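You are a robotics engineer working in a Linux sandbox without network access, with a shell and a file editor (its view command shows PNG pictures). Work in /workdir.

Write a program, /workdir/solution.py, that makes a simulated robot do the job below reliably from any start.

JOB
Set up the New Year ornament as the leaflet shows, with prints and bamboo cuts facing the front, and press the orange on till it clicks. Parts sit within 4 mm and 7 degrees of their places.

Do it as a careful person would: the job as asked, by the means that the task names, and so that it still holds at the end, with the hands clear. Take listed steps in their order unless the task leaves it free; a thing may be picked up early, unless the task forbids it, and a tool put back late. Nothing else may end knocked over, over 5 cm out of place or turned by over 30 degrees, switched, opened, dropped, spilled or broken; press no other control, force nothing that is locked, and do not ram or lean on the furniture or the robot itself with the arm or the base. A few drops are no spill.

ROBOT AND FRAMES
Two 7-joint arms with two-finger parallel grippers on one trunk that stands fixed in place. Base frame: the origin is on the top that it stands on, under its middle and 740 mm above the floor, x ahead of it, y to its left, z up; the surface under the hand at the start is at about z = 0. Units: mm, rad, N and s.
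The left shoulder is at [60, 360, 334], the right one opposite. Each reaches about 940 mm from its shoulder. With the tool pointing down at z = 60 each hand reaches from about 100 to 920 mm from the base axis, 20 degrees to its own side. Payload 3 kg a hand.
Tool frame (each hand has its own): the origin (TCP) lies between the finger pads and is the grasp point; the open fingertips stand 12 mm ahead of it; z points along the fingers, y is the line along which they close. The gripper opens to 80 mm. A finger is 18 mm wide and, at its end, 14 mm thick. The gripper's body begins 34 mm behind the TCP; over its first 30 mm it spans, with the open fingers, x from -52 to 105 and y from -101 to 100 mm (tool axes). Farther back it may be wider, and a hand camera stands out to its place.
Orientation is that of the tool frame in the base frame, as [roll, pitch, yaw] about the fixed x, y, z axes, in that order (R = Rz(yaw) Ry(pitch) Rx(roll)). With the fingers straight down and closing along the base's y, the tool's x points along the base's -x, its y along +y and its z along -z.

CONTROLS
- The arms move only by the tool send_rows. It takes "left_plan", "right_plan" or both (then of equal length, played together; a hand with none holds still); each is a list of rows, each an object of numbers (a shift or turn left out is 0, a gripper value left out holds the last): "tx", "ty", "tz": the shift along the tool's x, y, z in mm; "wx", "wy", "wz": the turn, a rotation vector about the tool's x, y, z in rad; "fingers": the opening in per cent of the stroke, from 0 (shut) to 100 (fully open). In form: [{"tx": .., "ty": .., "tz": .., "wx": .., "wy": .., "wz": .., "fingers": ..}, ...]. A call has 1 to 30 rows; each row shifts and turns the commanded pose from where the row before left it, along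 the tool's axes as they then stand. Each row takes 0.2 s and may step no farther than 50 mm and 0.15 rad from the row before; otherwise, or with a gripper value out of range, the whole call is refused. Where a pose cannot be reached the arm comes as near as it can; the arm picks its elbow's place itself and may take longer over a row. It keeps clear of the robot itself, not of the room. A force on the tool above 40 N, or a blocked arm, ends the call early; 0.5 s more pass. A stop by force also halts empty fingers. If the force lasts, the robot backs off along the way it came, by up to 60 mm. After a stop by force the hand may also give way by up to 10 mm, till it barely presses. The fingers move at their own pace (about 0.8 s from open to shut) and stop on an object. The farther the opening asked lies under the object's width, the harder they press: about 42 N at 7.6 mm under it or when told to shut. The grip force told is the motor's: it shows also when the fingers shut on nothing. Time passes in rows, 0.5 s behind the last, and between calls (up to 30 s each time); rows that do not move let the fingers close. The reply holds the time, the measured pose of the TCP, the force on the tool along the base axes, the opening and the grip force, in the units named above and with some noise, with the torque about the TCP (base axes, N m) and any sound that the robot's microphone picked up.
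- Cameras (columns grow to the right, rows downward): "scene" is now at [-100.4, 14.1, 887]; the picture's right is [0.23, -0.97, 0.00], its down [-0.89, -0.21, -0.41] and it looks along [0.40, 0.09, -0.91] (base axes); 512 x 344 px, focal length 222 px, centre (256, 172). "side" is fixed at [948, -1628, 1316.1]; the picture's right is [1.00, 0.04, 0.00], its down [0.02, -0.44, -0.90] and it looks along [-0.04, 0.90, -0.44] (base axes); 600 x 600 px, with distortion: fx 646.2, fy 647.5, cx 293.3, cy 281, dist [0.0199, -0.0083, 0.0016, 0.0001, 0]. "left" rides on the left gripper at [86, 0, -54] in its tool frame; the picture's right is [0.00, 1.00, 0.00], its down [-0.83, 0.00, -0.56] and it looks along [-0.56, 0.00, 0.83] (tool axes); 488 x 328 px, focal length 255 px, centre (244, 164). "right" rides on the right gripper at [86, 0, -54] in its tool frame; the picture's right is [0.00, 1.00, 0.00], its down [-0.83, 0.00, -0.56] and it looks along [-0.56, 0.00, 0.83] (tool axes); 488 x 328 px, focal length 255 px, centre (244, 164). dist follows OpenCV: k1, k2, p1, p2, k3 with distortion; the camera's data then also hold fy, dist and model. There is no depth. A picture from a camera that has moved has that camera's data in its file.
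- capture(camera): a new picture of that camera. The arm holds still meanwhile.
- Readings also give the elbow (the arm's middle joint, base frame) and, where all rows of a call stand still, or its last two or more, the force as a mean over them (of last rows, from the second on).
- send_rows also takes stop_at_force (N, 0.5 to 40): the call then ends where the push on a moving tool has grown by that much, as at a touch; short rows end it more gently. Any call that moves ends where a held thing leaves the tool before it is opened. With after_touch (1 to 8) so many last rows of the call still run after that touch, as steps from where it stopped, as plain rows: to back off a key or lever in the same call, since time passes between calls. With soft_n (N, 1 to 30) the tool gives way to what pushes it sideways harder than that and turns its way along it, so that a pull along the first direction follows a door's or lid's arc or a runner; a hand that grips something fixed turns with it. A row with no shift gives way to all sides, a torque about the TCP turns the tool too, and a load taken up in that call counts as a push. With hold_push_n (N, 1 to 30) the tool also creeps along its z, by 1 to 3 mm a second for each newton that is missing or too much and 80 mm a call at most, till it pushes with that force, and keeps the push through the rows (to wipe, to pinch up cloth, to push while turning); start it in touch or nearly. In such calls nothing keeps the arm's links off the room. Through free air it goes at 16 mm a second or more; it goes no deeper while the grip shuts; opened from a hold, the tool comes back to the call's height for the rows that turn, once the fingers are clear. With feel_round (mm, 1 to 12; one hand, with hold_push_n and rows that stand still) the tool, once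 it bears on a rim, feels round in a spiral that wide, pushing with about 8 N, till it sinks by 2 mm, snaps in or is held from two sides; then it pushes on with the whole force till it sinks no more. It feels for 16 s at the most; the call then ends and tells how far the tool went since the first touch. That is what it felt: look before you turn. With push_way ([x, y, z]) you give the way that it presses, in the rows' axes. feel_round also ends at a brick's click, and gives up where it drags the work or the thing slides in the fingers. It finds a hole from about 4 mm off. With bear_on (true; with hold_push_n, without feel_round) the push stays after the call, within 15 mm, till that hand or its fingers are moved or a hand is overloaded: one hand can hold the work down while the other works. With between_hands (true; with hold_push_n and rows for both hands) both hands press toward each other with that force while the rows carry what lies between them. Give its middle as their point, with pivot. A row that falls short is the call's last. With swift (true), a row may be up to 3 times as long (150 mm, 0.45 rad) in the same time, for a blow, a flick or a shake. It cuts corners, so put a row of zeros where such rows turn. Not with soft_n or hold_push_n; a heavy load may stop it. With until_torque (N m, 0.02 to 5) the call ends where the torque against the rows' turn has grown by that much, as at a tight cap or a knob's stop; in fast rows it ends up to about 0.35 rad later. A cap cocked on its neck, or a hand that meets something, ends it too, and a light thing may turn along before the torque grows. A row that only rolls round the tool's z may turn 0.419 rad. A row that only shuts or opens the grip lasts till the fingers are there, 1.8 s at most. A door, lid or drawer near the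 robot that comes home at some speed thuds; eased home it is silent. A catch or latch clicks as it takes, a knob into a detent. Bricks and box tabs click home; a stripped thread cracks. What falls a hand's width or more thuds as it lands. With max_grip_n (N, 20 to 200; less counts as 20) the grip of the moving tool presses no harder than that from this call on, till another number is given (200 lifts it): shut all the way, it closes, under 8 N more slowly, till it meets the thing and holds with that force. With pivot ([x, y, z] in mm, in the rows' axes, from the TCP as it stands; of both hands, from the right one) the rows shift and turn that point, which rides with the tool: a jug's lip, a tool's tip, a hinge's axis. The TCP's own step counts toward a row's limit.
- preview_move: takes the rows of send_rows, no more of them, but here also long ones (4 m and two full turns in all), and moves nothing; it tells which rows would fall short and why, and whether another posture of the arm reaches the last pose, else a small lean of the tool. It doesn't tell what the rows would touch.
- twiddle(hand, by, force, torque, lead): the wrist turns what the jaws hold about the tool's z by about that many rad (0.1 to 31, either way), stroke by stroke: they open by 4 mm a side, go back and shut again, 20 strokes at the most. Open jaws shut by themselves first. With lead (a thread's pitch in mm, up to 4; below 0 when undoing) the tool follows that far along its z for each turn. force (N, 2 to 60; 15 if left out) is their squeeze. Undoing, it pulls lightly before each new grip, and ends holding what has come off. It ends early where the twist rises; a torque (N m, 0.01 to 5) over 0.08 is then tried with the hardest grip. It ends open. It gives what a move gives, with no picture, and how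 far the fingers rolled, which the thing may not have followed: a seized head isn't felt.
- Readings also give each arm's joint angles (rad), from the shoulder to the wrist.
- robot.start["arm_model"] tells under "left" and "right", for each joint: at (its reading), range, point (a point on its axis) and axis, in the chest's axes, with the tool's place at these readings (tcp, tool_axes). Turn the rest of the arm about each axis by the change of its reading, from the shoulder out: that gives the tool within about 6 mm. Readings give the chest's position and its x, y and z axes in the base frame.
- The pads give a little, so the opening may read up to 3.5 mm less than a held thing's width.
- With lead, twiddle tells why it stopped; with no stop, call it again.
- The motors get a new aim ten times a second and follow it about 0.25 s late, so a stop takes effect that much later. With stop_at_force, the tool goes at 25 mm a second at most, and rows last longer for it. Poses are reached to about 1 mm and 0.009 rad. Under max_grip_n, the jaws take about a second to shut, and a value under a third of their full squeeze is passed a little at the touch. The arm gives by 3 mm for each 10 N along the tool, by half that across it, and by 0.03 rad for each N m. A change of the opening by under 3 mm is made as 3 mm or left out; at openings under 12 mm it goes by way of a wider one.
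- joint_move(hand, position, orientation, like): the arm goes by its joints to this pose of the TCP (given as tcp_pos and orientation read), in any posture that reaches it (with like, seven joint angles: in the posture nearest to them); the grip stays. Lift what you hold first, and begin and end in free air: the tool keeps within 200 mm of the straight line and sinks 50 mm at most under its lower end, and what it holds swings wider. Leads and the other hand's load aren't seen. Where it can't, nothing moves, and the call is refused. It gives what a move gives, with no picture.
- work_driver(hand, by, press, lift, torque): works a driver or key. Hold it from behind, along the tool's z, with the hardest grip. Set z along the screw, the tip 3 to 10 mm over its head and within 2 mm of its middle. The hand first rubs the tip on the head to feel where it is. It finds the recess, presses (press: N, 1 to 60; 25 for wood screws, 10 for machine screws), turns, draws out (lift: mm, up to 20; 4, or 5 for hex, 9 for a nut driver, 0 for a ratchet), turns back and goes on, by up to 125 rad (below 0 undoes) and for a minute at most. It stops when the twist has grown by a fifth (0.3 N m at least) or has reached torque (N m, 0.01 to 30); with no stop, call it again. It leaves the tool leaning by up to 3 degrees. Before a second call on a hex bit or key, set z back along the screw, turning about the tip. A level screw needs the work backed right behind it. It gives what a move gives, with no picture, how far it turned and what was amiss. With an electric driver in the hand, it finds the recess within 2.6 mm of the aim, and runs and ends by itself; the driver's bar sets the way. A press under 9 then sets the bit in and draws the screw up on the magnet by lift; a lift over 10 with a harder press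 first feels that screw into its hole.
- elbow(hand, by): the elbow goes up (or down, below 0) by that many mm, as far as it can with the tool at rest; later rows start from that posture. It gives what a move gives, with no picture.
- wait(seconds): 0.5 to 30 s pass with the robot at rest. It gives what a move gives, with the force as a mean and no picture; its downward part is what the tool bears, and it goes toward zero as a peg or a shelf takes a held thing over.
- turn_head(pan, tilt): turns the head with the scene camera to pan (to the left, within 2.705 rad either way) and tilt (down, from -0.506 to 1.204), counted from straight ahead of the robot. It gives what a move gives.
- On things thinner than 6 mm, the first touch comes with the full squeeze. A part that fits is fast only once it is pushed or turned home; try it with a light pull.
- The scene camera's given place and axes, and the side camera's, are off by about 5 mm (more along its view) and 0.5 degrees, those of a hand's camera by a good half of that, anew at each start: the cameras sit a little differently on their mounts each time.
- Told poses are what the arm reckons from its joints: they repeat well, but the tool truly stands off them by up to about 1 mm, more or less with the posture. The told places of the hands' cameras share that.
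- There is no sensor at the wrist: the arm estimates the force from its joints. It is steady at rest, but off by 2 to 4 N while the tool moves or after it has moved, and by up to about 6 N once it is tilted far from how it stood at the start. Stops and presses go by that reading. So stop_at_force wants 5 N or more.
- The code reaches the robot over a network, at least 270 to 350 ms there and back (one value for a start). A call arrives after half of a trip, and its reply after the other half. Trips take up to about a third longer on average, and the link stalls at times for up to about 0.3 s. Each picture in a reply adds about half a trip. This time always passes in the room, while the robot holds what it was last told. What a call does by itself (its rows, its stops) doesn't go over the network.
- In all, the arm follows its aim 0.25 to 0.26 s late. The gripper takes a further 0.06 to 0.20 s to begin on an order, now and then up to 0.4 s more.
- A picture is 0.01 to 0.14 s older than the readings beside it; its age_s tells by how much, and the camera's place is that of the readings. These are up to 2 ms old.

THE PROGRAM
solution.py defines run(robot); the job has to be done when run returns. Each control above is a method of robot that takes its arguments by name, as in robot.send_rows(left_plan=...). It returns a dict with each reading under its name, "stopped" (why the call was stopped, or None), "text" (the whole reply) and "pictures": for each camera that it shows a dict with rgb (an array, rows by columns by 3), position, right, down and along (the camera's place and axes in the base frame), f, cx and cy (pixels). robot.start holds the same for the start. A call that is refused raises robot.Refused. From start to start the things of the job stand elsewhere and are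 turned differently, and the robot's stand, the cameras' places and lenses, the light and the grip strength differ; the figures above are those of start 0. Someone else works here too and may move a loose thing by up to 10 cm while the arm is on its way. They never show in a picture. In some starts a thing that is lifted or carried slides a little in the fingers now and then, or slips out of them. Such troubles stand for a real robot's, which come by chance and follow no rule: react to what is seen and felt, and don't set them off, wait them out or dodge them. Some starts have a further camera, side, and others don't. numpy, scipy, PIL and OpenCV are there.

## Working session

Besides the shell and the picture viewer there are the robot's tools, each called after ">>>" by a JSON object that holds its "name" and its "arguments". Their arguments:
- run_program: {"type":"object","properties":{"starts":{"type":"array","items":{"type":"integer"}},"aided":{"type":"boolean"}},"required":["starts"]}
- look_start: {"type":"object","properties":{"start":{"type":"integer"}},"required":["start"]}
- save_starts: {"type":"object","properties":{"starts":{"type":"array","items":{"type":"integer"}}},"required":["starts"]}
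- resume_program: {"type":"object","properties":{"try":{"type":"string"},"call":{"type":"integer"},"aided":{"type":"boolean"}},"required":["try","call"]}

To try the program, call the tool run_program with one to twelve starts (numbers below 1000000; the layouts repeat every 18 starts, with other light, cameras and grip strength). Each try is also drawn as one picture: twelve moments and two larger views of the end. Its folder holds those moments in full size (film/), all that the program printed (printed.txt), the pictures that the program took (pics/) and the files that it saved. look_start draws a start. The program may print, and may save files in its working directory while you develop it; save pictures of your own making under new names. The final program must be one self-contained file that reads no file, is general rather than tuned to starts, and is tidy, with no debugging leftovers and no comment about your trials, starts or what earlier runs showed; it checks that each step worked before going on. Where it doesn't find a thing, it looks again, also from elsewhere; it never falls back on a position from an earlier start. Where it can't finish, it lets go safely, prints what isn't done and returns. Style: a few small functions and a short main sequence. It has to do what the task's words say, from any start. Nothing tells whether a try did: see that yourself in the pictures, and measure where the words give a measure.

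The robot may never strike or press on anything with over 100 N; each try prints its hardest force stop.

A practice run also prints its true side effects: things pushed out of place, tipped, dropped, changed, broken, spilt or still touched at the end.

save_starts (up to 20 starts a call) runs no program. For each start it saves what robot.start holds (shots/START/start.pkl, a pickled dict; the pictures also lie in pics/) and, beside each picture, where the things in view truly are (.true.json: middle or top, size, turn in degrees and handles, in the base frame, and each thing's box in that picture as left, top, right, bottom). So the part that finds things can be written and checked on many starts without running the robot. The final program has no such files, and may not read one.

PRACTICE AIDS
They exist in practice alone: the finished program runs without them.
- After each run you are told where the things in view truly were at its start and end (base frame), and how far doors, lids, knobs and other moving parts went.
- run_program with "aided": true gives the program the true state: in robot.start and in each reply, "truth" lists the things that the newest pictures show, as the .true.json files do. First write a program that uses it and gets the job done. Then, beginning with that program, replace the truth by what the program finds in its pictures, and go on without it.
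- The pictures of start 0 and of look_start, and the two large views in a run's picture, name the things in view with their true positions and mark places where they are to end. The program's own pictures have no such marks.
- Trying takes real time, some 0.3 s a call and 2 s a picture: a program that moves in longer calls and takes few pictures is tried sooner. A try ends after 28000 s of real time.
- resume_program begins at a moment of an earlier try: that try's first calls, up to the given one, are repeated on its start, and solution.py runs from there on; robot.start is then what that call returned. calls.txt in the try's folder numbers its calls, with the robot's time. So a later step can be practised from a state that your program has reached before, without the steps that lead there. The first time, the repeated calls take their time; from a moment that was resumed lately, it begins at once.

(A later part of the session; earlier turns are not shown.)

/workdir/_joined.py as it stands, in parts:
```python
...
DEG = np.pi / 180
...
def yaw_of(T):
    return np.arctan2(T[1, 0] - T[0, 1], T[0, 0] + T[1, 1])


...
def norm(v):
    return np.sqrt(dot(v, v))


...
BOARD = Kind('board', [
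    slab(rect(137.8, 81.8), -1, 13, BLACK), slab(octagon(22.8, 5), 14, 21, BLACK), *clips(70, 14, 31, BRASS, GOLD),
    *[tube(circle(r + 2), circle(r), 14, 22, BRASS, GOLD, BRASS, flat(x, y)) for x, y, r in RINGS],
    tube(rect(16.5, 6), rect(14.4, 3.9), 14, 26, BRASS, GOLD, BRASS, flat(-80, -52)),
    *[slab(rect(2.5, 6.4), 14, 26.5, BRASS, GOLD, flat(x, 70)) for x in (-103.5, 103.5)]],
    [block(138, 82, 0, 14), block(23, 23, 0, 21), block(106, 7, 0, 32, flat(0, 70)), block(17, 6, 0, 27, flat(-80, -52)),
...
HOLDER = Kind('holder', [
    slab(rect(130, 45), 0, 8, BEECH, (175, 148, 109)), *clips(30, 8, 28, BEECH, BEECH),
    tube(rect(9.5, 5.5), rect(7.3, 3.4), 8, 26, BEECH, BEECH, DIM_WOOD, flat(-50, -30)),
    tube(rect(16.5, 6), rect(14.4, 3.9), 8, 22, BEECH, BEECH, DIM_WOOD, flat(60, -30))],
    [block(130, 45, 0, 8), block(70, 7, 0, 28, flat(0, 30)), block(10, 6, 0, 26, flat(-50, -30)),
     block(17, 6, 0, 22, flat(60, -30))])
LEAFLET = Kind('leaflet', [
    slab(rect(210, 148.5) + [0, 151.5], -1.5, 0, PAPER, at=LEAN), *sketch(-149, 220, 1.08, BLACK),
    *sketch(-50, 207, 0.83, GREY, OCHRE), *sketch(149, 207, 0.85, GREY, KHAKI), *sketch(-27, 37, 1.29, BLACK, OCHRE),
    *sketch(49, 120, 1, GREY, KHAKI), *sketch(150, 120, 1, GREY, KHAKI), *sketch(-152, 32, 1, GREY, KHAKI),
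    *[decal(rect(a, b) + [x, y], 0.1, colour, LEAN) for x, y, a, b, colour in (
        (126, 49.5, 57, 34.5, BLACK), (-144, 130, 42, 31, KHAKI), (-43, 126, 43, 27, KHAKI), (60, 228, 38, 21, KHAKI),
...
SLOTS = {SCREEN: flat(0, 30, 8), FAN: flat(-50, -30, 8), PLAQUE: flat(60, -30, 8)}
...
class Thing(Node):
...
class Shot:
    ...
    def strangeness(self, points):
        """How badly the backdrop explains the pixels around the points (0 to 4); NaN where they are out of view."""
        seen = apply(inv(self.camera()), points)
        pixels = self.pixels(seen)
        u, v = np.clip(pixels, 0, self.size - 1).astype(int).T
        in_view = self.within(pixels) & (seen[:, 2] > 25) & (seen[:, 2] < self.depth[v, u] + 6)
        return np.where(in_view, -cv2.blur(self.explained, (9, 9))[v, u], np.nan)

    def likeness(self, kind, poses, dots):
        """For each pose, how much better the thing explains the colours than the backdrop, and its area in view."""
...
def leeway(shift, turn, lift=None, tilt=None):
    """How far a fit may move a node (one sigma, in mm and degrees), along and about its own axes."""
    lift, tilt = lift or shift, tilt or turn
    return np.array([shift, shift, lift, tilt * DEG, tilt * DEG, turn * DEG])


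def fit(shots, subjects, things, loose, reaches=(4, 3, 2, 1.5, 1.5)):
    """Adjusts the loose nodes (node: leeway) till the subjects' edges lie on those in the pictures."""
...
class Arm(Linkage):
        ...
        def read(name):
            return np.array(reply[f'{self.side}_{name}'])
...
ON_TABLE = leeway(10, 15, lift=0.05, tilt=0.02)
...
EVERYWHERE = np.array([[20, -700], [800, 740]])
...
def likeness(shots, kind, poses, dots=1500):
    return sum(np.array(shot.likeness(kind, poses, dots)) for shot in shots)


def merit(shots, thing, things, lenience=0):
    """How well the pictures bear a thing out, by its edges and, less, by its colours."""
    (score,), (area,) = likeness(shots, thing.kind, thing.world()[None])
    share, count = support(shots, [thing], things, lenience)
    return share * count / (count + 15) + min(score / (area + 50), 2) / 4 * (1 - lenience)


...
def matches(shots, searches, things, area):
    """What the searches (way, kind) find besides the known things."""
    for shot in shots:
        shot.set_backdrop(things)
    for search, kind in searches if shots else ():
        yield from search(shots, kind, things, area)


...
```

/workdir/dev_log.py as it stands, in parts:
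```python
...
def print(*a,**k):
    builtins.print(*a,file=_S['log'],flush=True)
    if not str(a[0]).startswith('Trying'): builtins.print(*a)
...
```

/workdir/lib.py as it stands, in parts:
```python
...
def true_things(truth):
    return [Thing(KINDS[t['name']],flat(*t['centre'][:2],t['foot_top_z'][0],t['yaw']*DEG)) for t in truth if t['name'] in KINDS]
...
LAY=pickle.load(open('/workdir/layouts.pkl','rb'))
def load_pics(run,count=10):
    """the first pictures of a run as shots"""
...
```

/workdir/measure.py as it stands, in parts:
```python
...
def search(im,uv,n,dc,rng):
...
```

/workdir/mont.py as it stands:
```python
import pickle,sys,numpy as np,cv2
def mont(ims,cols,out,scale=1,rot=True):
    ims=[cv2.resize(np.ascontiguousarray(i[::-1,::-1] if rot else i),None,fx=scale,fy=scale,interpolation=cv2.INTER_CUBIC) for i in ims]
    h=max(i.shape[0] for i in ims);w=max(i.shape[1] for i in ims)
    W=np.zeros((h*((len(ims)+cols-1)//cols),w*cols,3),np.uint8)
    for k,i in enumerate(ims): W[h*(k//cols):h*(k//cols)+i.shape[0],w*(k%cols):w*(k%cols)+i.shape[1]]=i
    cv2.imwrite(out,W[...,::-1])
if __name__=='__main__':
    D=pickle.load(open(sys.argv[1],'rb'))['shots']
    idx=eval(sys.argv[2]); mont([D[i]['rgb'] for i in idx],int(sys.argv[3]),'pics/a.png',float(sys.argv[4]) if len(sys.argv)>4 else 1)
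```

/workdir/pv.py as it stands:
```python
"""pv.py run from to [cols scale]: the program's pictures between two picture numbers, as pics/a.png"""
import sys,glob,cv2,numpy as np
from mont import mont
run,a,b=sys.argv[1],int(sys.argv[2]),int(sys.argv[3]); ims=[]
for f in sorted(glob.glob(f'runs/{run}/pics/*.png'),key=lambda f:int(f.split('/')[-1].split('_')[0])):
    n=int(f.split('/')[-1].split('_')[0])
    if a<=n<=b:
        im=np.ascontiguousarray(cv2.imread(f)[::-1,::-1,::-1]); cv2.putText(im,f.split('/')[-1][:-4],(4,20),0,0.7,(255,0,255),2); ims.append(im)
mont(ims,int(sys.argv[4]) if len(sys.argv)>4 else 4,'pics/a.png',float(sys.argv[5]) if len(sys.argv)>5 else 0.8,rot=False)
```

```bash
cd /workdir && export OMP_NUM_THREADS=1 OPENBLAS_NUM_THREADS=1 && cat > t121.py <<'E'
"""surveys against the true layouts"""
from lib import *
import re
for d in sorted(glob.glob('runs/0[2-9]*_start*')):
    if d[5:8]<sys.argv[1] or not os.path.exists(d+'/log.txt'): continue
    n=int(d.split('start')[1].split('_')[0]); true=true_things(LAY[n%18]); out=[]
    for l in open(d+'/log.txt'):
        m=re.search(r'survey (.*?) \[(.*?)\] (-?\d+)',l)
        if m:
            p=np.array(m[2].split(),float); t=min([t for t in true if t.name==m[1]],key=lambda t:norm(t.T[:2,3]-p[:2]),default=None)
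            if t is None: out.append('%s ?'%m[1]); continue
            e=norm(t.T[:2,3]-p[:2]); y=(int(m[3])-yaw_of(t.T)/DEG+180)%360-180
            if e>(12 if m[1]=='leaflet' else 5) or m[1] in('leaflet','holder','board','tray') and abs(y)>4: out.append('%s %.0f mm %.0f deg'%(m[1],e,y))
    finds=[l.split()[1:3] for l in open(d+'/log.txt').read().split('survey')[0].splitlines() if 'find' in l]
    if out or finds: print(d[5:],n%18,out,finds)
E
python t121.py 021; tail -25 lib.py; head -8 runs/033_start127/log.txt
```

```text
021_start1 1 ['leaflet 22 mm -3 deg'] [['board', '1.26'], ['holder', '0.87'], ['leaflet', '0.39'], ['leaflet', '0.25'], ['leaflet', '0.18'], ['leaflet', '0.26'], ['leaflet', '0.57'], ['leaflet', '0.68'], ['tray', '1.16'], ['foot', '1.24'], ['large', 'mochi'], ['small', 'mochi'], ['orange', '1.46'], ['bamboo', '1.09'], ['bamboo', '1.01'], ['barrel', '1.13'], ['tub', '1.29'], ['tub', '1.25']]
021_start10 10 ['leaflet 40 mm -14 deg'] [['board', '1.02'], ['holder', '0.86'], ['leaflet', '0.61'], ['tray', '1.02'], ['foot', '1.15'], ['large', 'mochi'], ['small', 'mochi'], ['orange', '1.36'], ['bamboo', '1.09'], ['bamboo', '1.09'], ['barrel', '1.25'], ['tub', '1.32'], ['tub', '1.30']]
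021_start13 13 ['leaflet 301 mm 7 deg'] [['board', '1.02'], ['holder', '0.94'], ['leaflet', '0.46'], ['leaflet', '0.25'], ['leaflet', '0.41'], ['leaflet', '0.55'], ['leaflet', '0.54'], ['leaflet', '0.44'], ['leaflet', '0.49'], ['leaflet', '0.49'], ['leaflet', '0.28'], ['board', '1.46'], ['holder', '0.93'], ['leaflet', '0.58'], ['leaflet', '0.72'], ['tray', '1.01'], ['foot', '1.19'], ['large', 'mochi'], ['small', 'mochi'], ['orange', '1.27'], ['bamboo', '1.06'], ['bamboo', '1.17'], ['barrel', '1.31'], ['tub', '1.34'], ['tub', '1.34']]
021_start15 15 [] [['board', '1.07'], ['holder', '0.94'], ['leaflet', '0.52'], ['leaflet', '0.44'], ['leaflet', '0.38'], ['leaflet', '0.40'], ['leaflet', '0.64'], ['tray', '0.97'], ['foot', '1.15'], ['large', 'mochi'], ['small', 'mochi'], ['orange', '1.42'], ['bamboo', '1.17'], ['bamboo', '1.12'], ['barrel', '1.18'], ['tub', '1.33'], ['tub', '1.35']]
021_start16 16 [] [['board', '1.06'], ['holder', '0.92'], ['leaflet', '0.39'], ['leaflet', '0.33'], ['leaflet', '0.17'], ['leaflet', '0.21'], ['leaflet', '0.34'], ['leaflet', '0.76'], ['tray', '1.00'], ['foot', '1.26'], ['large', 'mochi'], ['small', 'mochi'], ['orange', '1.35'], ['bamboo', '1.01'], ['bamboo', '1.11'], ['barrel', '1.22'], ['tub', '1.28'], ['tub', '1.26']]
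021_start17 17 [] [['board', '1.05'], ['holder', '1.02'], ['leaflet', '0.79'], ['tray', '1.06'], ['foot', '1.30'], ['large', 'mochi'], ['small', 'mochi'], ['orange', '1.43'], ['bamboo', '1.12'], ['bamboo', '1.19'], ['barrel', '1.10'], ['tub', '1.34'], ['tub', '1.31']]
021_start4 4 ['leaflet 17 mm -7 deg'] [['board', '1.19'], ['holder', '0.93'], ['leaflet', '0.52'], ['leaflet', '0.41'], ['leaflet', '0.34'], ['leaflet', '0.36'], ['leaflet', '0.65'], ['tray', '1.00'], ['foot', '0.95'], ['large', 'mochi'], ['small', 'mochi'], ['orange', '1.36'], ['bamboo', '1.14'], ['bamboo', '1.17'], ['barrel', '1.19'], ['tub', '1.37'], ['tub', '1.32']]
021_start6 6 [] [['board', '1.35'], ['holder', '0.91'], ['leaflet', '0.34'], ['leaflet', '0.38'], ['leaflet', '0.25'], ['leaflet', '0.24'], ['leaflet', '0.57'], ['leaflet', '0.48'], ['leaflet', '0.28'], ['leaflet', '0.30'], ['leaflet', '0.46'], ['board', '1.46'], ['holder', '0.90'], ['leaflet', '0.36'], ['leaflet', '0.37'], ['leaflet', '0.26'], ['leaflet', '0.25'], ['leaflet', '0.74'], ['tray', '1.11'], ['foot', '1.14'], ['large', 'mochi'], ['small', 'mochi'], ['orange', '1.43'], ['bamboo', '1.12'], ['bamboo', '1.15'], ['barrel', '1.29'], ['tub', '1.38'], ['tub', '1.36']]
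021_start8 8 [] [['board', '0.86'], ['holder', '1.04'], ['leaflet', '0.61'], ['tray', '1.13'], ['foot', '1.35'], ['large', 'mochi'], ['small', 'mochi'], ['orange', '1.41'], ['bamboo', '1.16'], ['bamboo', '1.18'], ['barrel', '1.13'], ['tub', '1.35'], ['tub', '1.36']]
021_start9 9 [] [['board', '1.10'], ['holder', '0.97'], ['leaflet', '0.52'], ['leaflet', '0.43'], ['leaflet', '0.49'], ['leaflet', '0.44'], ['leaflet', '0.68'], ['tray', '0.95'], ['foot', '1.21'], ['large', 'mochi'], ['small', 'mochi'], ['orange', '1.36'], ['bamboo', '1.10'], ['bamboo', '1.10'], ['barrel', '1.08'], ['tub', '1.29'], ['tub', '1.29']]
023_start0 0 [] [['board', '1.05'], ['holder', '0.93'], ['leaflet', '0.87'], ['tray', '1.11'], ['foot', '1.30'], ['large', 'mochi'], ['small', 'mochi'], ['orange', '1.36'], ['bamboo', '1.16'], ['bamboo', '1.11'], ['barrel', '1.30'], ['tub', '1.27'], ['tub', '1.23']]
023_start1 1 [] [['board', '1.25'], ['holder', '0.90'], ['leaflet', '0.77'], ['tray', '1.16'], ['foot', '1.26'], ['large', 'mochi'], ['small', 'mochi'], ['orange', '1.44'], ['bamboo', '1.08'], ['bamboo', '1.02'], ['barrel', '1.13'], ['tub', '1.28'], ['tub', '1.23']]
023_start11 11 [] [['board', '0.97'], ['holder', '0.92'], ['leaflet', '0.81'], ['tray', '0.93'], ['foot', '1.15'], ['large', 'mochi'], ['small', 'mochi'], ['orange', '1.39'], ['bamboo', '0.99'], ['bamboo', '1.04'], ['barrel', '1.13'], ['tub', '1.26'], ['tub', '1.16']]
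023_start12 12 [] [['board', '1.07'], ['holder', '0.98'], ['leaflet', '0.96'], ['tray', '0.99'], ['foot', '1.05'], ['large', 'mochi'], ['small', 'mochi'], ['orange', '1.26'], ['bamboo', '1.19'], ['bamboo', '1.26'], ['barrel', '1.26'], ['tub', '1.35'], ['tub', '1.13']]
023_start13 13 [] [['board', '1.01'], ['holder', '0.96'], ['leaflet', '0.75'], ['tray', '1.00'], ['foot', '1.23'], ['large', 'mochi'], ['small', 'mochi'], ['orange', '1.33'], ['bamboo', '1.06'], ['bamboo', '1.16'], ['barrel', '1.31'], ['tub', '1.40'], ['tub', '1.35']]
023_start14 14 [] [['board', '0.87'], ['holder', '0.90'], ['leaflet', '0.69'], ['tray', '0.15'], ['tray', '1.04'], ['foot', '0.86'], ['foot', '1.01'], ['large', 'mochi'], ['small', 'mochi'], ['orange', '1.42'], ['bamboo', '1.05'], ['bamboo', '1.03'], ['barrel', '0.97'], ['tub', '1.28'], ['tub', '1.14']]
023_start16 16 [] [['board', '1.07'], ['holder', '0.96'], ['leaflet', '0.73'], ['tray', '1.00'], ['foot', '1.24'], ['large', 'mochi'], ['small', 'mochi'], ['orange', '1.31'], ['bamboo', '1.03'], ['bamboo', '1.13'], ['barrel', '1.25'], ['tub', '1.27'], ['tub', '1.26']]
023_start2 2 [] [['board', '1.07'], ['holder', '0.96'], ['leaflet', '0.97'], ['tray', '1.12'], ['foot', '1.29'], ['large', 'mochi'], ['small', 'mochi'], ['orange', '1.41'], ['bamboo', '1.11'], ['bamboo', '1.17'], ['barrel', '1.20'], ['tub', '1.36'], ['tub', '1.32']]
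023_start3 3 [] [['board', '1.07'], ['holder', '0.85'], ['leaflet', '0.85'], ['tray', '1.06'], ['foot', '1.19'], ['large', 'mochi'], ['small', 'mochi'], ['orange', '1.34'], ['bamboo', '1.06'], ['bamboo', '1.16'], ['barrel', '1.20'], ['tub', '1.28'], ['tub', '1.26']]
023_start5 5 [] [['board', '0.99'], ['holder', '0.91'], ['leaflet', '0.90'], ['tray', '0.94'], ['foot', '1.16'], ['large', 'mochi'], ['small', 'mochi'], ['orange', '1.25'], ['bamboo', '1.13'], ['bamboo', '1.14'], ['barrel', '0.96'], ['tub', '1.27'], ['tub', '1.23']]
023_start7 7 [] [['board', '0.96'], ['holder', '0.88'], ['leaflet', '0.92'], ['tray', '1.04'], ['foot', '1.01'], ['large', 'mochi'], ['small', 'mochi'], ['orange', '1.38'], ['bamboo', '1.01'], ['bamboo', '1.01'], ['barrel', '0.92'], ['tub', '1.11'], ['tub', '1.17']]
023_start8 8 [] [['board', '0.86'], ['holder', '1.05'], ['leaflet', '0.95'], ['tray', '1.11'], ['foot', '1.36'], ['large', 'mochi'], ['small', 'mochi'], ['orange', '1.35'], ['bamboo', '1.18'], ['bamboo', '1.19'], ['barrel', '1.16'], ['tub', '1.34'], ['tub', '1.35']]
024_start19 1 [] [['board', '0.88'], ['holder', '0.92'], ['leaflet', '0.05'], ['leaflet', '0.97'], ['tray', '1.10'], ['foot', '1.22'], ['large', 'mochi'], ['small', 'mochi'], ['orange', '1.39'], ['bamboo', '1.09'], ['bamboo', '1.08'], ['barrel', '1.09'], ['tub', '1.31'], ['tub', '1.30']]
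024_start20 2 [] [['board', '1.10'], ['holder', '0.99'], ['leaflet', '1.04'], ['tray', '1.07'], ['foot', '1.19'], ['large', 'mochi'], ['small', 'mochi'], ['orange', '1.37'], ['bamboo', '1.14'], ['bamboo', '1.20'], ['barrel', '1.20'], ['tub', '1.29'], ['tub', '1.34']]
024_start21 3 [] [['board', '1.20'], ['holder', '0.93'], ['leaflet', '0.85'], ['tray', '1.01'], ['foot', '1.22'], ['large', 'mochi'], ['small', 'mochi'], ['orange', '1.32'], ['bamboo', '1.23'], ['bamboo', '1.14'], ['barrel', '1.14'], ['tub', '1.33'], ['tub', '1.30']]
024_start22 4 [] [['board', '0.98'], ['holder', '0.98'], ['leaflet', '0.95'], ['tray', '1.09'], ['foot', '1.19'], ['large', 'mochi'], ['small', 'mochi'], ['orange', '1.36'], ['bamboo', '1.17'], ['bamboo', '1.16'], ['barrel', '1.27'], ['tub', '1.35'], ['tub', '1.31']]
024_start23 5 [] [['board', '1.10'], ['holder', '0.96'], ['leaflet', '0.98'], ['tray', '0.99'], ['foot', '1.19'], ['large', 'mochi'], ['small', 'mochi'], ['orange', '1.39'], ['bamboo', '1.08'], ['bamboo', '1.11'], ['barrel', '1.06'], ['tub', '1.35'], ['tub', '1.25']]
024_start26 8 [] [['board', '1.05'], ['holder', '0.94'], ['leaflet', '0.82'], ['tray', '1.13'], ['foot', '1.25'], ['large', 'mochi'], ['small', 'mochi'], ['orange', '1.33'], ['bamboo', '1.07'], ['bamboo', '1.02'], ['barrel', '0.97'], ['tub', '1.25'], ['tub', '1.27']]
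024_start27 9 [] [['board', '1.16'], ['holder', '0.95'], ['leaflet', '0.81'], ['tray', '1.10'], ['foot', '1.28'], ['large', 'mochi'], ['small', 'mochi'], ['orange', '1.37'], ['bamboo', '1.19'], ['bamboo', '1.17'], ['barrel', '1.15'], ['tub', '1.37'], ['tub', '1.41']]
024_start31 13 [] [['board', '1.15'], ['holder', '0.89'], ['leaflet', '0.82'], ['tray', '0.90'], ['foot', '1.11'], ['large', 'mochi'], ['small', 'mochi'], ['orange', '1.30'], ['bamboo', '1.14'], ['bamboo', '1.27'], ['barrel', '1.35'], ['tub', '1.34'], ['tub', '1.37']]
024_start38 2 [] [['board', '1.07'], ['holder', '0.75'], ['holder', '0.65'], ['holder', '0.68'], ['holder', '0.76'], ['holder', '0.81'], ['leaflet', '0.93'], ['tray', '0.60'], ['tray', '0.98'], ['foot', '0.81'], ['foot', '0.89'], ['large', 'mochi'], ['small', 'mochi'], ['orange', '1.21'], ['bamboo', '0.87'], ['bamboo', '1.10'], ['bamboo', '0.00'], ['bamboo', '0.00'], ['bamboo', '0.00'], ['bamboo', '0.07'], ['bamboo', '1.02'], ['barrel', '0.86'], ['barrel', '0.87'], ['barrel', '1.11'], ['tub', '1.10'], ['tub', '1.01']]
024_start45 9 [] [['board', '0.86'], ['holder', '0.94'], ['leaflet', '0.83'], ['tray', '1.04'], ['foot', '1.28'], ['large', 'mochi'], ['small', 'mochi'], ['orange', '1.33'], ['bamboo', '1.03'], ['bamboo', '1.05'], ['barrel', '1.11'], ['tub', '1.34'], ['tub', '1.38']]
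024_start46 10 [] [['board', '0.84'], ['holder', '1.06'], ['leaflet', '0.81'], ['tray', '1.13'], ['foot', '1.35'], ['large', 'mochi'], ['small', 'mochi'], ['orange', '1.38'], ['bamboo', '1.17'], ['bamboo', '1.17'], ['barrel', '1.37'], ['tub', '1.36'], ['tub', '1.33']]
024_start49 13 [] [['board', '0.91'], ['holder', '1.03'], ['leaflet', '0.85'], ['tray', '1.12'], ['foot', '1.39'], ['large', 'mochi'], ['small', 'mochi'], ['orange', '1.32'], ['bamboo', '1.25'], ['bamboo', '1.19'], ['barrel', '1.36'], ['tub', '1.37'], ['tub', '1.38']]
025_start58 4 [] [['holder', '0.91'], ['leaflet', '0.95'], ['bamboo', '1.00']]
025_start60 6 [] [['board', '0.98'], ['holder', '0.91']]
025_start61 7 [] [['leaflet', '0.95']]
025_start63 9 [] [['holder', '0.96'], ['leaflet', '0.82']]
025_start64 10 [] [['board', '0.98'], ['holder', '0.86'], ['leaflet', '0.66'], ['tray', '0.97'], ['bamboo', '0.98']]
025_start68 14 [] [['holder', '1.00'], ['leaflet', '0.97'], ['tray', '0.98']]
025_start69 15 [] [['holder', '0.90'], ['leaflet', '0.89']]
025_start71 17 [] [['holder', '0.92'], ['leaflet', '0.83'], ['tray', '0.96'], ['bamboo', '0.98']]
025_start72 0 [] [['leaflet', '0.88']]
025_start74 2 [] [['board', '0.90'], ['holder', '0.83'], ['leaflet', '0.96'], ['bamboo', '0.93'], ['bamboo', '0.85']]
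025_start77 5 [] [['holder', '0.96'], ['leaflet', '0.98']]
026_start73 1 [] [['holder', '0.78'], ['leaflet', '1.00'], ['tray', '0.90'], ['bamboo', '0.99'], ['barrel', '0.88']]
026_start75 3 [] [['board', '0.98'], ['holder', '0.90'], ['leaflet', '0.89'], ['tray', '1.00']]
026_start79 7 [] [['leaflet', '0.95']]
026_start80 8 [] [['leaflet', '0.86']]
026_start83 11 [] [['board', '0.86'], ['holder', '0.83'], ['leaflet', '0.75'], ['barrel', '0.97']]
026_start84 12 [] [['tray', '0.92'], ['foot', '1.00']]
026_start85 13 [] [['board', '0.88'], ['holder', '0.95'], ['leaflet', '0.80']]
026_start86 14 [] [['leaflet', '0.97']]
026_start88 16 [] [['board', '0.94'], ['holder', '0.93'], ['leaflet', '0.72'], ['tray', '0.96']]
026_start89 17 [] [['holder', '0.99'], ['leaflet', '0.97'], ['bamboo', '0.96']]
026_start90 0 [] [['leaflet', '0.84']]
026_start92 2 [] [['board', '0.98'], ['holder', '0.87'], ['leaflet', '0.94']]
027_start100 10 [] [['holder', '0.91'], ['leaflet', '0.79'], ['tray', '1.00']]
027_start101 11 [] [['holder', '0.88'], ['leaflet', '0.82']]
027_start102 12 [] [['holder', '0.99'], ['leaflet', '0.99']]
027_start104 14 [] [['board', '0.94'], ['holder', '0.93'], ['leaflet', '0.80'], ['tray', '0.83'], ['foot', '0.92'], ['bamboo', '1.00'], ['bamboo', '0.80'], ['barrel', '0.86'], ['tub', '0.87']]
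027_start105 15 [] [['board', '0.89'], ['holder', '0.94'], ['leaflet', '0.97'], ['tray', '0.86']]
027_start107 17 [] [['leaflet', '0.97']]
027_start108 0 [] [['holder', '0.94'], ['leaflet', '0.88'], ['bamboo', '0.99']]
027_start93 3 [] [['holder', '0.91'], ['leaflet', '0.91'], ['tray', '0.94']]
027_start94 4 [] [['board', '0.98'], ['holder', '0.99'], ['leaflet', '0.97']]
027_start95 5 [] [['holder', '0.90'], ['leaflet', '0.93'], ['tray', '0.84'], ['foot', '0.76'], ['barrel', '0.79']]
027_start96 6 [] [['holder', '0.96'], ['leaflet', '0.24']]
027_start99 9 [] [['holder', '0.92'], ['leaflet', '0.76']]
028_start111 3 [] [['board', '0.94'], ['holder', '0.84'], ['leaflet', '0.84'], ['bamboo', '0.99']]
028_start112 4 [] [['board', '0.99'], ['holder', '0.96'], ['leaflet', '0.96']]
028_start113 5 [] [['holder', '0.90'], ['leaflet', '0.95'], ['tray', '0.76']]
028_start114 6 [] [['board', '0.90'], ['holder', '0.96'], ['leaflet', '0.79']]
028_start115 7 [] [['leaflet', '0.98']]
028_start116 8 [] [['leaflet', '0.89']]
028_start117 9 [] [['holder', '0.94'], ['leaflet', '0.78']]
028_start118 10 [] [['board', '0.97'], ['holder', '0.89'], ['leaflet', '0.76']]
028_start119 11 [] [['holder', '0.99'], ['leaflet', '0.85']]
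028_start121 13 [] [['board', '0.94'], ['holder', '0.95'], ['leaflet', '0.77']]
028_start122 14 [] [['holder', '1.00'], ['leaflet', '0.96']]
032_start115 7 [] [['tub', '1.31'], ['tub', '1.29']]
033_start123 15 [] [['holder', '0.92'], ['leaflet', '0.93'], ['tray', '0.94'], ['bamboo', '1.00']]
033_start124 16 [] [['board', '0.96'], ['holder', '0.96'], ['leaflet', '0.82']]
033_start125 17 [] [['leaflet', '0.98']]
033_start126 0 [] [['holder', '0.89'], ['leaflet', '0.78'], ['tray', '1.00'], ['foot', '0.93']]
033_start127 1 ['leaflet 1019 mm -1 deg'] [['board', '1.00'], ['leaflet', '0.64']]
033_start128 2 [] [['holder', '0.93'], ['leaflet', '0.88'], ['tray', '0.86']]
033_start129 3 [] [['holder', '0.92'], ['leaflet', '0.85']]
033_start130 4 [] [['holder', '0.96'], ['leaflet', '0.92']]
033_start131 5 [] [['board', '0.94'], ['holder', '0.92'], ['leaflet', '0.94'], ['tray', '0.87']]
033_start132 6 [] [['board', '0.99'], ['holder', '0.91'], ['leaflet', '0.86']]
033_start133 7 [] [['leaflet', '0.86']]
033_start134 8 [] [['leaflet', '0.91']]
    M=np.array([[k,0,size/2-k*u[0]],[0,k,size/2-k*u[1]]]); im=cv2.warpAffine(np.clip(shot.image,0,255).astype(np.uint8),M,(size,size),flags=cv2.INTER_CUBIC)
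    if not plain:
        for t in subjects or [thing]:
            p,w,st=shot.outline(t,things)
            if len(p):
                for v,s in zip(shot.project(t,p,w)[1]*k+M[:,2],st): cv2.circle(im,(int(v[0]),int(v[1])),1,(0,255,255) if norm(s)>45 else (255,0,255),-1)
    return im
def sheet(ims,name,cols=4):
    ims=list(ims)
    while len(ims)%cols: ims.append(ims[0]*0)
    cv2.imwrite('/workdir/pics/'+name,np.vstack([np.hstack(ims[i:i+cols]) for i in range(0,len(ims),cols)])[...,::-1])
import json
LAY=pickle.load(open('/workdir/layouts.pkl','rb'))
def load_pics(run,count=10):
    """the first pictures of a run as shots"""
    n=int(run.split('start')[1].split('_')[0]); cell=Cell(Fake(pickle.load(open(f'/workdir/shots/{n if n<57 else n%18}/start.pkl','rb')))); shots=[]
    for f in [f for f in sorted(glob.glob(run+'/pics/*.json')) if ('left' in f or 'right' in f) and '/000_' not in f and 'true' not in f][:count]:
        c=json.load(open(f)); arm=cell.arms['right' in f]; C=frame(Rotation.from_matrix(np.transpose([c[k] for k in('right','down','along')])).as_matrix(),c['position'])
        tool=C@inv(arm.mount.T); arm.stance=Node(tool); o=cell.other(arm)
        sp=np.vstack([carried(tool,HAND_BODY),finger_balls(tool,80.),o.rough_balls(PARKED),balls(60,[[0,0,20],[0,0,90]])]+[balls(80,np.linspace(a.points[0]*[1,1,0],a.points[0],5)) for a in cell.arms])
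        c['rgb']=cv2.imread(f[:-4]+'png')[...,::-1].copy(); shots.append(Shot(arm,c,sp,cell.table))
    learn_table(cell,shots[:10])
    for s in shots[10:]: s.balance(); s.table=cell.table
    return cell,shots,LAY[n%18]
def kind_named(name): return BYNAME[name]
        find board 1.00 [  0.    0.    1.  344.9 163.9  -0. ] 
        find leaflet 0.64 [  -0.    -0.     1.    60.8 -458.5    0. ] 
  1 c80 t437 survey board [345.2 164.    0. ] -99 
  1 c80 t437 survey holder [ 530.2 -182.3    0. ] -75 
  1 c80 t437 survey screen [ 559.2 -174.5    8. ] -75 
  1 c80 t437 survey fan [ 488.3 -141.8    8. ] -75 
  1 c80 t437 survey plaque [ 516.8 -248.     8. ] -75 
  1 c80 t437 survey leaflet [  60.8 -458.5    0. ] -90 
```

```bash
cd /workdir && python pv.py 033_start127 1 62 4 0.7; cat src/d_vision.py
```

```text
# ---------------------------------------------------------------- pictures

def tint(rgb):
    """Brightness and two hues, in units of their usual scatter."""
    r, g, b = np.moveaxis(np.log(np.maximum(np.float32(rgb), 0) + 14), -1, 0)
    hues = 4 * np.arcsinh(7.5 * (r - g) - 0.67), 3.5 * np.arcsinh(5.3 * b - 2.65 * (r + g) + 1.33)
    return np.stack([1.6 * (r + g + b), *hues], -1)


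def agreement(a, b):
    """Log likelihood that two tints are of one colour."""
    return np.maximum(-dot(a - b, a - b) / 2, -4)


class Shot:
    """A picture from a hand's camera, with the robot's balls as they then stood and the table's edges."""

    def __init__(self, arm, picture, robot_balls, table):
        self.arm, self.stance, self.balls, self.table = arm, arm.stance, robot_balls, table
        self.f, self.centre = picture['f'], np.array([picture['cx'], picture['cy']]) - 0.5
        self.image = cv2.GaussianBlur(picture['rgb'].astype(np.float32), (0, 0), 0.5)
        self.size = np.array(self.image.shape[1::-1])

    def balance(self):
        """Scales the colours so that the table looks the same in every camera and light."""
        self.image /= self.arm.gain
        self.tint = tint(self.image)

    def exposed(self, colours):
        """Colours as this camera can show them."""
        return np.minimum(colours, 253 / self.arm.gain)

    def pad_colour(self):
        """The colour of the open fingers' pads, which stay dark where the table is overexposed."""
        pads = grid((7, 9, 11), (-49, -47, -45, 45, 47, 49), (3, 5, 7))
        u, v = self.pixels(apply(inv(self.arm.mount.T), pads)).astype(int).T
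        return np.median(self.image[v, u], 0)

    def camera(self):
        return self.stance.T @ self.arm.mount.T

    def view(self, thing):
        return inv(self.camera()) @ thing.world()

    def pixels(self, points):
        return points[..., :2] / np.maximum(points[..., 2:], 1) * self.f + self.centre

    def rays(self, pixels):
        return np.c_[(pixels - self.centre) / self.f, np.ones(len(pixels))]

    def within(self, pixels):
        return ((pixels > 3) & (pixels < self.size - 4)).all(-1)

    def trace(self, rays, things):
        """Depth and colour of what each ray meets; NaN where the colour is not known."""
        camera, along = self.camera(), unit(rays)
        depth = -camera[2, 3] / np.minimum(rays @ camera[2, :3], -1e-3)
        spot = apply(camera, rays * depth[:, None])
        colour = np.where(on_table(self.table, spot)[:, None], TABLE, np.nan)
        for thing in things:
            view, shape = self.view(thing), thing.shape
            near = np.flatnonzero(norm(np.cross(along, apply(view, shape.middle))) < shape.radius)
            if len(near):
                faces = apply(view, shape.faces.reshape(-1, 3)).reshape(-1, 3, 3)
                front = np.flatnonzero(dot(shape.normals @ view[:3, :3].T, faces[:, 0]) < -1e-3)
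                which, nearness = cast(faces[front], rays[near])
                hit = nearness * depth[near] > 1
                met = front[which[hit]]
                depth[near[hit]] = 1 / nearness[hit]
                colour[near[hit]] = shape.lit(met, shape.normals[met] @ thing.world()[2, :3])
        spheres = carried(inv(camera), self.balls)
        spheres = spheres[(norm(spheres[:, :3]) > spheres[:, 3] + 30) & (spheres[:, 2] > 0)].astype(np.float32)
        ahead = along.astype(np.float32) @ spheres[:, :3].T
        inside = (spheres[:, 3] + 1.5) ** 2 - dot(spheres[:, :3], spheres[:, :3]) + ahead ** 2
        robot = np.where((inside > 0) & (ahead > 0), ahead - np.sqrt(abs(inside)), np.inf)
        robot = robot.min(1, initial=np.inf) * along[:, 2]
        colour[robot < depth] = np.nan
        return np.minimum(depth, robot), colour

    def outline(self, thing, things):
        """Points on the edges that a thing should show, their directions, and the colour steps across them."""
        view, shape = self.view(thing), thing.shape
        ends = apply(view, shape.ends.reshape(-1, 3)).reshape(-1, 2, 3)
        facing = dot(shape.sides @ view[:3, :3].T, ends.mean(1)[:, None]) < 0
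        edges = np.flatnonzero(facing.any(1) & shape.marked | (facing[:, 0] != facing[:, 1]))
        lengths = norm(ends[edges, 1] - ends[edges, 0]) / np.maximum(ends[edges, :, 2].mean(1), 80) * self.f
        run, step = np.r_[0, np.cumsum(lengths)], max(2, lengths.sum() / 1200)
        marks = np.arange(step / 2, run[-1], step)
        k = np.searchsorted(run, marks) - 1
        first, way = shape.ends[edges[k], 0], np.diff(shape.ends[edges[k]], axis=1)[:, 0]
        points, way = first + way * ((marks - run[k]) / lengths[k])[:, None], unit(way)
        seen, pixels, normals = self.project(thing, points, way)
        keep = self.within(pixels) & (seen[:, 2] > 25)
        points, way, seen, pixels, normals = (a[keep] for a in (points, way, seen, pixels, normals))
        depth, colour = self.trace(self.rays(np.vstack([pixels + k * normals for k in (0, -0.7, 0.7)])), things)
        keep, (_, before, after) = np.split(depth, 3)[0] > seen[:, 2] - 0.6, np.split(self.exposed(colour), 3)
        return points[keep], way[keep], (after - before)[keep]

    def project(self, thing, points, way):
        """Edge points in the camera's frame, their pixels, and the edges' normals in the picture."""
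        view = self.view(thing)
        seen, pixels = apply(view, points), self.pixels(apply(view, points))
        return seen, pixels, unit(self.pixels(apply(view, points + 0.1 * way)) - pixels) @ [[0, -1], [1, 0]]

    def seek(self, pixels, normals, steps, reach, lenience=0.45):
        """How far along each normal the picture has an edge, and how clearly (0 to 1).

        An edge with other colours than expected, as beside a shadow, counts by the share `lenience`."""
        s, rows = np.arange(-np.ceil(reach) - 1, np.ceil(reach) + 1.1, 0.5), np.arange(len(pixels))
        line, side = pixels[:, None] + normals[:, None] * s[:, None], (normals @ [[0, 1], [-1, 0]])[:, None]
        profile = sum(cv2.remap(self.image, np.float32(line + k * side), None, cv2.INTER_CUBIC) for k in (-1, 0, 1)) / 3
        slope, s = profile[:, 2:] - profile[:, :-2], s[2:-2]
        expected = np.maximum(dot(slope, unit(steps)[:, None]), lenience * norm(slope))
        answer = np.where(norm(steps)[:, None] > 45, expected, norm(slope))
        left, middle, right = answer[:, :-2], answer[:, 1:-1], answer[:, 2:]
        peaks = np.where((middle >= left) & (middle > right), middle, 0) * np.exp(-(s / reach) ** 2 / 2)
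        best = peaks.argmax(1)
        a, b, c, strength = left[rows, best], middle[rows, best], right[rows, best], peaks[rows, best]
        offset = s[best] + np.clip((a - c) / np.minimum(a - 2 * b + c, -1e-6), -1, 1) / 4
        return offset, np.clip(strength / 25, 0, 1) * (strength > 4)

    def edge_match(self, thing, things, poses):
        """For each pose near the thing's present one, how well its edges would lie on those in the picture."""
        points, way, steps = (a[::2] for a in self.outline(thing, things))
        if not len(points):
            return np.zeros(len(poses))
        normals, soft = self.project(thing, points, way)[2], cv2.GaussianBlur(self.image, (0, 0), 1.2)
        pixels = self.pixels(apply(inv(self.camera()) @ poses, points))
        before, after = (cv2.remap(soft, np.float32(pixels + k * normals), None, cv2.INTER_LINEAR) for k in (-1.5, 1.5))
        answer = np.fmax(dot(after - before, unit(steps)), norm(after - before) / 2)
        return (np.clip(answer, 0, 25) * self.within(pixels)).sum(1) / (len(points) + 40)

    def bare_table(self):
        """The points of the table's plane that nothing of the robot hides, and their colours."""
        pixels = grid(*(range(8, n - 8, 6) for n in self.size))
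        depth, colour = self.trace(self.rays(pixels), [])
        free = ~np.isnan(colour[:, 0])
        u, v = pixels[free].astype(int).T
        return apply(self.camera(), self.rays(pixels[free]) * depth[free, None]), cv2.blur(self.image, (7, 7))[v, u]

    def set_backdrop(self, things):
        """Notes for each pixel how near the known things are, and how well they explain its colour."""
        columns, rows = self.size // 4
        depth, colour = self.trace(self.rays(grid(range(rows), range(columns))[:, ::-1] * 4 + 1.5), things)
        self.depth, colour = (cv2.resize(np.float32(a).reshape(rows, columns, -1), tuple(self.size.tolist()),
                                         interpolation=cv2.INTER_NEAREST) for a in (depth, colour))
        fits = [agreement(self.tint, tint(self.exposed(colour * k))) - abs(k - 1) for k in (1.15, 1, 0.8, 0.62)]
        self.explained = np.nan_to_num(np.max(fits, 0), nan=-0.5)

    def strangeness(self, points):
        """How badly the backdrop explains the pixels around the points (0 to 4); NaN where they are out of view."""
        seen = apply(inv(self.camera()), points)
        pixels = self.pixels(seen)
        u, v = np.clip(pixels, 0, self.size - 1).astype(int).T
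        in_view = self.within(pixels) & (seen[:, 2] > 25) & (seen[:, 2] < self.depth[v, u] + 6)
        return np.where(in_view, -cv2.blur(self.explained, (9, 9))[v, u], np.nan)

    def likeness(self, kind, poses, dots):
        """For each pose, how much better the thing explains the colours than the backdrop, and its area in view."""
        shape, views = kind.shape, np.float32(inv(self.camera()) @ poses)
        score, area = np.zeros((2, len(poses)))
        middle = apply(views, shape.middle)
        which = np.flatnonzero((abs(middle[:, :2]) < middle[:, 2:] * self.size / 2 / self.f + shape.radius).all(1))
        normals = shape.normals[shape.dot_faces[:dots]]
        tints = tint(self.exposed(shape.lit(shape.dot_faces[:dots], np.linspace(-1, 1, 21)[:, None])))
        for part in np.array_split(which, len(which) * dots // 200000 + 1):
            eyes, points = inv(views[part])[:, :3, 3], apply(views[part], np.float32(shape.dots[:dots]))
            pixels, depth = self.pixels(points), np.maximum(points[..., 2], 60)
            u, v = np.moveaxis(np.clip(pixels + 0.5, 0, self.size - 1).astype(int), -1, 0)
            shown = shape.shown[((eyes - shape.middle) @ shape.SIDES.T).argmax(1), :dots] & self.within(pixels)
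            shown &= (depth > 60) & (depth < self.depth[v, u] + 6)
            facing = np.maximum(eyes @ normals.T - dot(normals, shape.dots[:dots]), 0)
            facing *= facing > 0.2 * depth  # a glancing view shows reflections
            weight = shown * facing * shape.area / dots * self.f ** 2 / (depth * depth * depth)
            expected = tints[(poses[part, 2, :3] @ normals.T * 10 + 10.5).astype(int), np.arange(dots)]
            gain = agreement(self.tint[v, u], expected) - self.explained[v, u]
            score[part], area[part] = (weight * gain).sum(1), weight.sum(1)
        return score, area


def on_table(table, points):
    return (points[:, :2] @ table[:, :2].T + table[:, 2] < 0).all(1)


def leeway(shift, turn, lift=None, tilt=None):
    """How far a fit may move a node (one sigma, in mm and degrees), along and about its own axes."""
    lift, tilt = lift or shift, tilt or turn
    return np.array([shift, shift, lift, tilt * DEG, tilt * DEG, turn * DEG])


def fit(shots, subjects, things, loose, reaches=(4, 3, 2, 1.5, 1.5)):
    """Adjusts the loose nodes (node: leeway) till the subjects' edges lie on those in the pictures."""
    nodes, outlines = list(loose), {}
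    before, sigma = [inv(node.T) for node in nodes], np.concatenate(list(loose.values()))
    for turn, reach in enumerate(reaches):
        slopes, offsets, weights = [np.zeros((0, len(sigma)))], [[]], [[]]
        for shot, thing in itertools.product(shots, subjects):
            if turn == 0 or reaches[turn - 1] > 3:
                outlines[shot, thing] = shot.outline(thing, things)
            points, way, steps = outlines[shot, thing]
            if not len(points):
                continue
            seen, pixels, normals = shot.project(thing, points, way)
            offset, weight = shot.seek(pixels, normals, steps, reach)
            pull = np.c_[normals, -dot(normals, seen[:, :2]) / seen[:, 2]] * shot.f / seen[:, 2:]
            slope = np.zeros((len(points), len(nodes), 6))
            for sign, chain in ((1, thing.chain()), (-1, (shot.stance, shot.arm.mount))):
                T = inv(shot.camera())
                for node in chain:
                    T = T @ node.T
                    if node in loose:
                        levers = np.cross(seen - T[:3, 3], pull)
                        slope[:, nodes.index(node)] += sign * np.c_[pull @ T[:3, :3], levers @ T[:3, :3]]
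            slopes.append(slope.reshape(len(points), -1))
            offsets.append(offset)
            weights.append(weight * 80 / (80 + weight.sum()))  # a mesh's flaws are common to all its points
        J, offset, weight = map(np.concatenate, (slopes, offsets, weights))
        moved, change = np.concatenate([twist(T @ node.T) for T, node in zip(before, nodes)]), np.zeros(len(sigma))
        for scale in reach / np.array([1.5, 2, 3, 4, 4]):
            W = J.T * weight / (1 + ((offset - J @ change) / scale) ** 2)
            change = np.linalg.solve(W @ J + np.diag(sigma ** -2), W @ offset - moved / sigma ** 2)
        for node, step in zip(nodes, change.reshape(-1, 2, 3)):
            node.T = node.T @ pose(*step)


def support(shots, subjects, things, lenience=0):
    """The share of the subjects' strong edges that the pictures show within a pixel, and their number.

    With lenience all edges count, whatever their colours."""
    found = expected = 0
    for shot, thing in itertools.product(shots, subjects):
        points, way, steps = shot.outline(thing, things)
        strong = (norm(steps) > 45) | (lenience > 0)
        if strong.any():
            _, pixels, normals = shot.project(thing, points[strong], way[strong])
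            offset, weight = shot.seek(pixels, normals, steps[strong], 1.5, lenience)
            found, expected = found + ((abs(offset) < 1) & (weight > 0.2)).sum(), expected + strong.sum()
    return found / max(expected, 1), expected
```

View /workdir/pics/a.png

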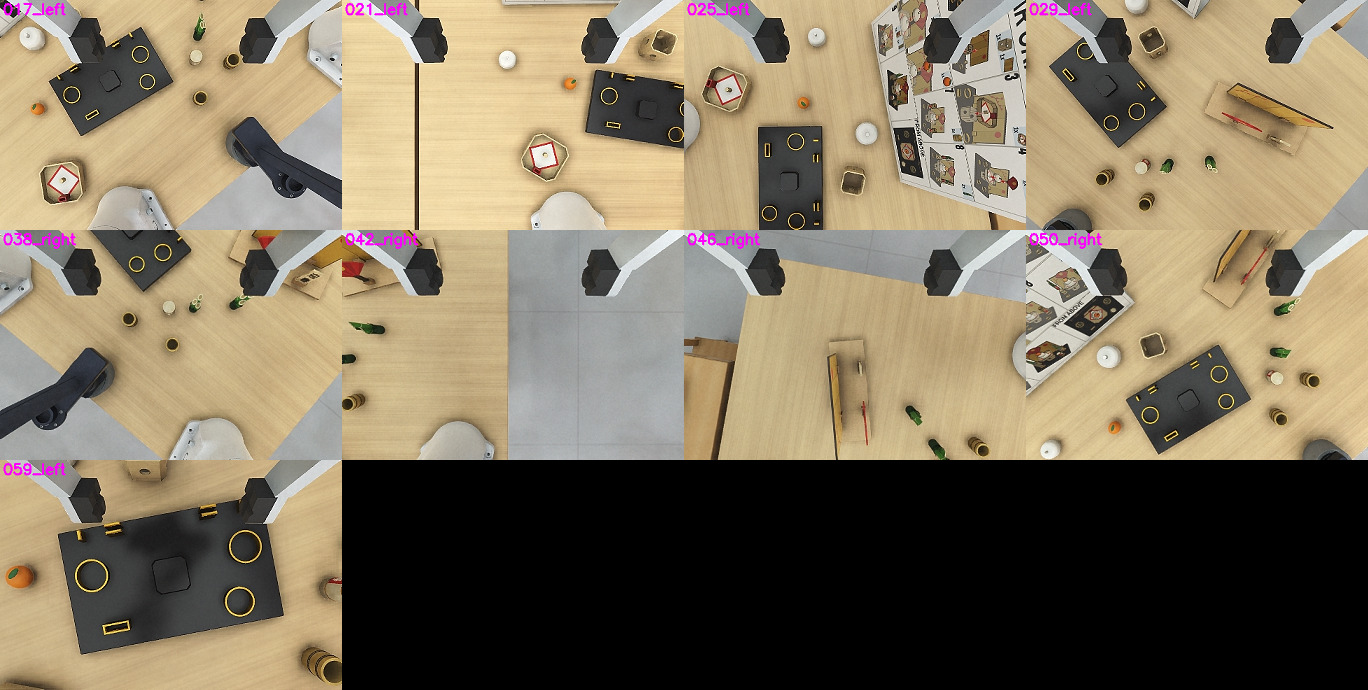

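```bash
cd /workdir && export OMP_NUM_THREADS=1 OPENBLAS_NUM_THREADS=1 && cat > t122.py <<'E'
"""the leaflet's search on logged overview pictures"""
from lib import *
def prep(run):
    cell,shots,lay=load_pics(run,8); true=true_things(lay); things=[t for t in true if t.kind in (BOARD,HOLDER,*SLOTS)]; board=[t for t in things if t.kind is BOARD][0]
    fit(shots,[board],things,{board: leeway(8, 3, 0.05, 0.02), **{arm.mount: leeway(4, 0.5) for arm in cell.arms}},(6,4,3,2,1.5))
    return cell,shots,things,[t for t in true if t.kind is LEAFLET][0]
if __name__=='__main__':
  for run in sorted(sum([glob.glob('runs/'+a) for a in sys.argv[1:]],[])):
    cell,shots,things,true=prep(run); t0=time.time()
    found=list(matches(shots,[(standing,LEAFLET)],things,EVERYWHERE)); dt=time.time()-t0
    t=Thing(LEAFLET,true.T); fit(shots,[t],things+[t],{t:ON_TABLE})
    print(run[5:],'true %.2f like %s'%(merit(shots,t,things+[t]),(likeness(shots,LEAFLET,t.T[None]).ravel()/1000).round()),'strange %.1f'%np.nansum([s.strangeness(true.T[None,:3,3]+8*Z)-.8 for s in shots]),
          ' | '.join('%.2f %.0fmm %s'%(s,norm((m.T-true.T)[:2,3]),(likeness(shots,LEAFLET,m.T[None]).ravel()/1000).round()) for s,m in found),'%.0fs'%dt,flush=True)
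E
python t122.py 033_start127 027_start96 024_start19 025_start64; python - <<'E'
from lib import *
for n in range(18):
    t=[t for t in true_things(LAY[n]) if t.kind is LEAFLET][0]; print(n,t.T[:2,3],round(yaw_of(t.T)/DEG),end=' | ')
E
```

```text
0 [677. 204.] -102 | 1 [718. 320.] -89 | 2 [675. -51.] -103 | 3 [701. 180.] -97 | 4 [672. 174.] -87 | 5 [627. 110.] -93 | 6 [711. 379.] -92 | 7 [653. 215.] -94 | 8 [687. 192.] -96 | 9 [688. 298.] -90 | 10 [683. 308.] -90 | 11 [683. 274.] -91 | 12 [586.  78.] -102 | 13 [697. 305.] -92 | 14 [702.  88.] -89 | 15 [634. 353.] -86 | 16 [695. 370.] -83 | 17 [710. 145.] -93 | Traceback (most recent call last):
  File "/workdir/t122.py", line 9, in <module>
    cell,shots,things,true=prep(run); t0=time.time()
                           ~~~~^^^^^
  File "/workdir/t122.py", line 4, in prep
    cell,shots,lay=load_pics(run,8); true=true_things(lay); things=[t for t in true if t.kind in (BOARD,HOLDER,*SLOTS)]; board=[t for t in things if t.kind is BOARD][0]
                   ~~~~~~~~~^^^^^^^
  File "/workdir/lib.py", line 73, in load_pics
    learn_table(cell,shots[:10])
    ~~~~~~~~~~~^^^^^^^^^^^^^^^^^
  File "/workdir/_joined.py", line 1305, in learn_table
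    points, colours = map(np.vstack, zip(*[shot.bare_table() for shot in shots if shot.arm is arm]))
    ^^^^^^^^^^^^^^^
ValueError: not enough values to unpack (expected 2, got 0)
```

```bash
cd /workdir && export OMP_NUM_THREADS=1 OPENBLAS_NUM_THREADS=1 && for d in runs/02[3-8]_* runs/033*; do echo -n "$(basename $d):$(ls $d/pics 2>/dev/null| grep -c png) "; done; echo; df -h /workdir | tail -1; python t122.py 033_start127 027_start96 025_start64
```

```text
023_start0:0 023_start1:0 023_start11:0 023_start12:0 023_start13:0 023_start14:0 023_start16:0 023_start2:0 023_start3:0 023_start5:0 023_start7:0 023_start8:0 024_start19:0 024_start20:0 024_start21:0 024_start22:0 024_start23:0 024_start26:0 024_start27:0 024_start31:0 024_start38:0 024_start45:0 024_start46:0 024_start49:0 025_start58:0 025_start60:0 025_start61:0 025_start63:0 025_start64:0 025_start66:0 025_start68:0 025_start69:0 025_start71:0 025_start72:0 025_start74:0 025_start77:0 026_start73:0 026_start75:0 026_start79:0 026_start80:0 026_start83:0 026_start84:0 026_start85:0 026_start86:0 026_start88:0 026_start89:0 026_start90:0 026_start92:0 027_start100:183 027_start101:217 027_start102:207 027_start104:191 027_start105:223 027_start107:228 027_start108:211 027_start93:217 027_start94:203 027_start95:281 027_start96:223 027_start99:211 028_start111:183 028_start112:180 028_start113:190 028_start114:190 028_start115:169 028_start116:194 028_start117:186 028_start118:181 028_start119:201 028_start120:197 028_start121:180 028_start122:223 033_start123:188 033_start124:200 033_start125:187 033_start126:194 033_start127:209 033_start128:174 033_start129:183 033_start130:202 033_start131:199 033_start132:180 033_start133:220 033_start134:180 
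/dev/vda        252G  8.9G   73G  11% /Traceback (most recent call last):
  File "/workdir/t122.py", line 9, in <module>
    cell,shots,things,true=prep(run); t0=time.time()
                           ~~~~^^^^^
  File "/workdir/t122.py", line 4, in prep
    cell,shots,lay=load_pics(run,8); true=true_things(lay); things=[t for t in true if t.kind in (BOARD,HOLDER,*SLOTS)]; board=[t for t in things if t.kind is BOARD][0]
                   ~~~~~~~~~^^^^^^^
  File "/workdir/lib.py", line 73, in load_pics
    learn_table(cell,shots[:10])
    ~~~~~~~~~~~^^^^^^^^^^^^^^^^^
  File "/workdir/_joined.py", line 1305, in learn_table
    points, colours = map(np.vstack, zip(*[shot.bare_table() for shot in shots if shot.arm is arm]))
    ^^^^^^^^^^^^^^^
ValueError: not enough values to unpack (expected 2, got 0)
```

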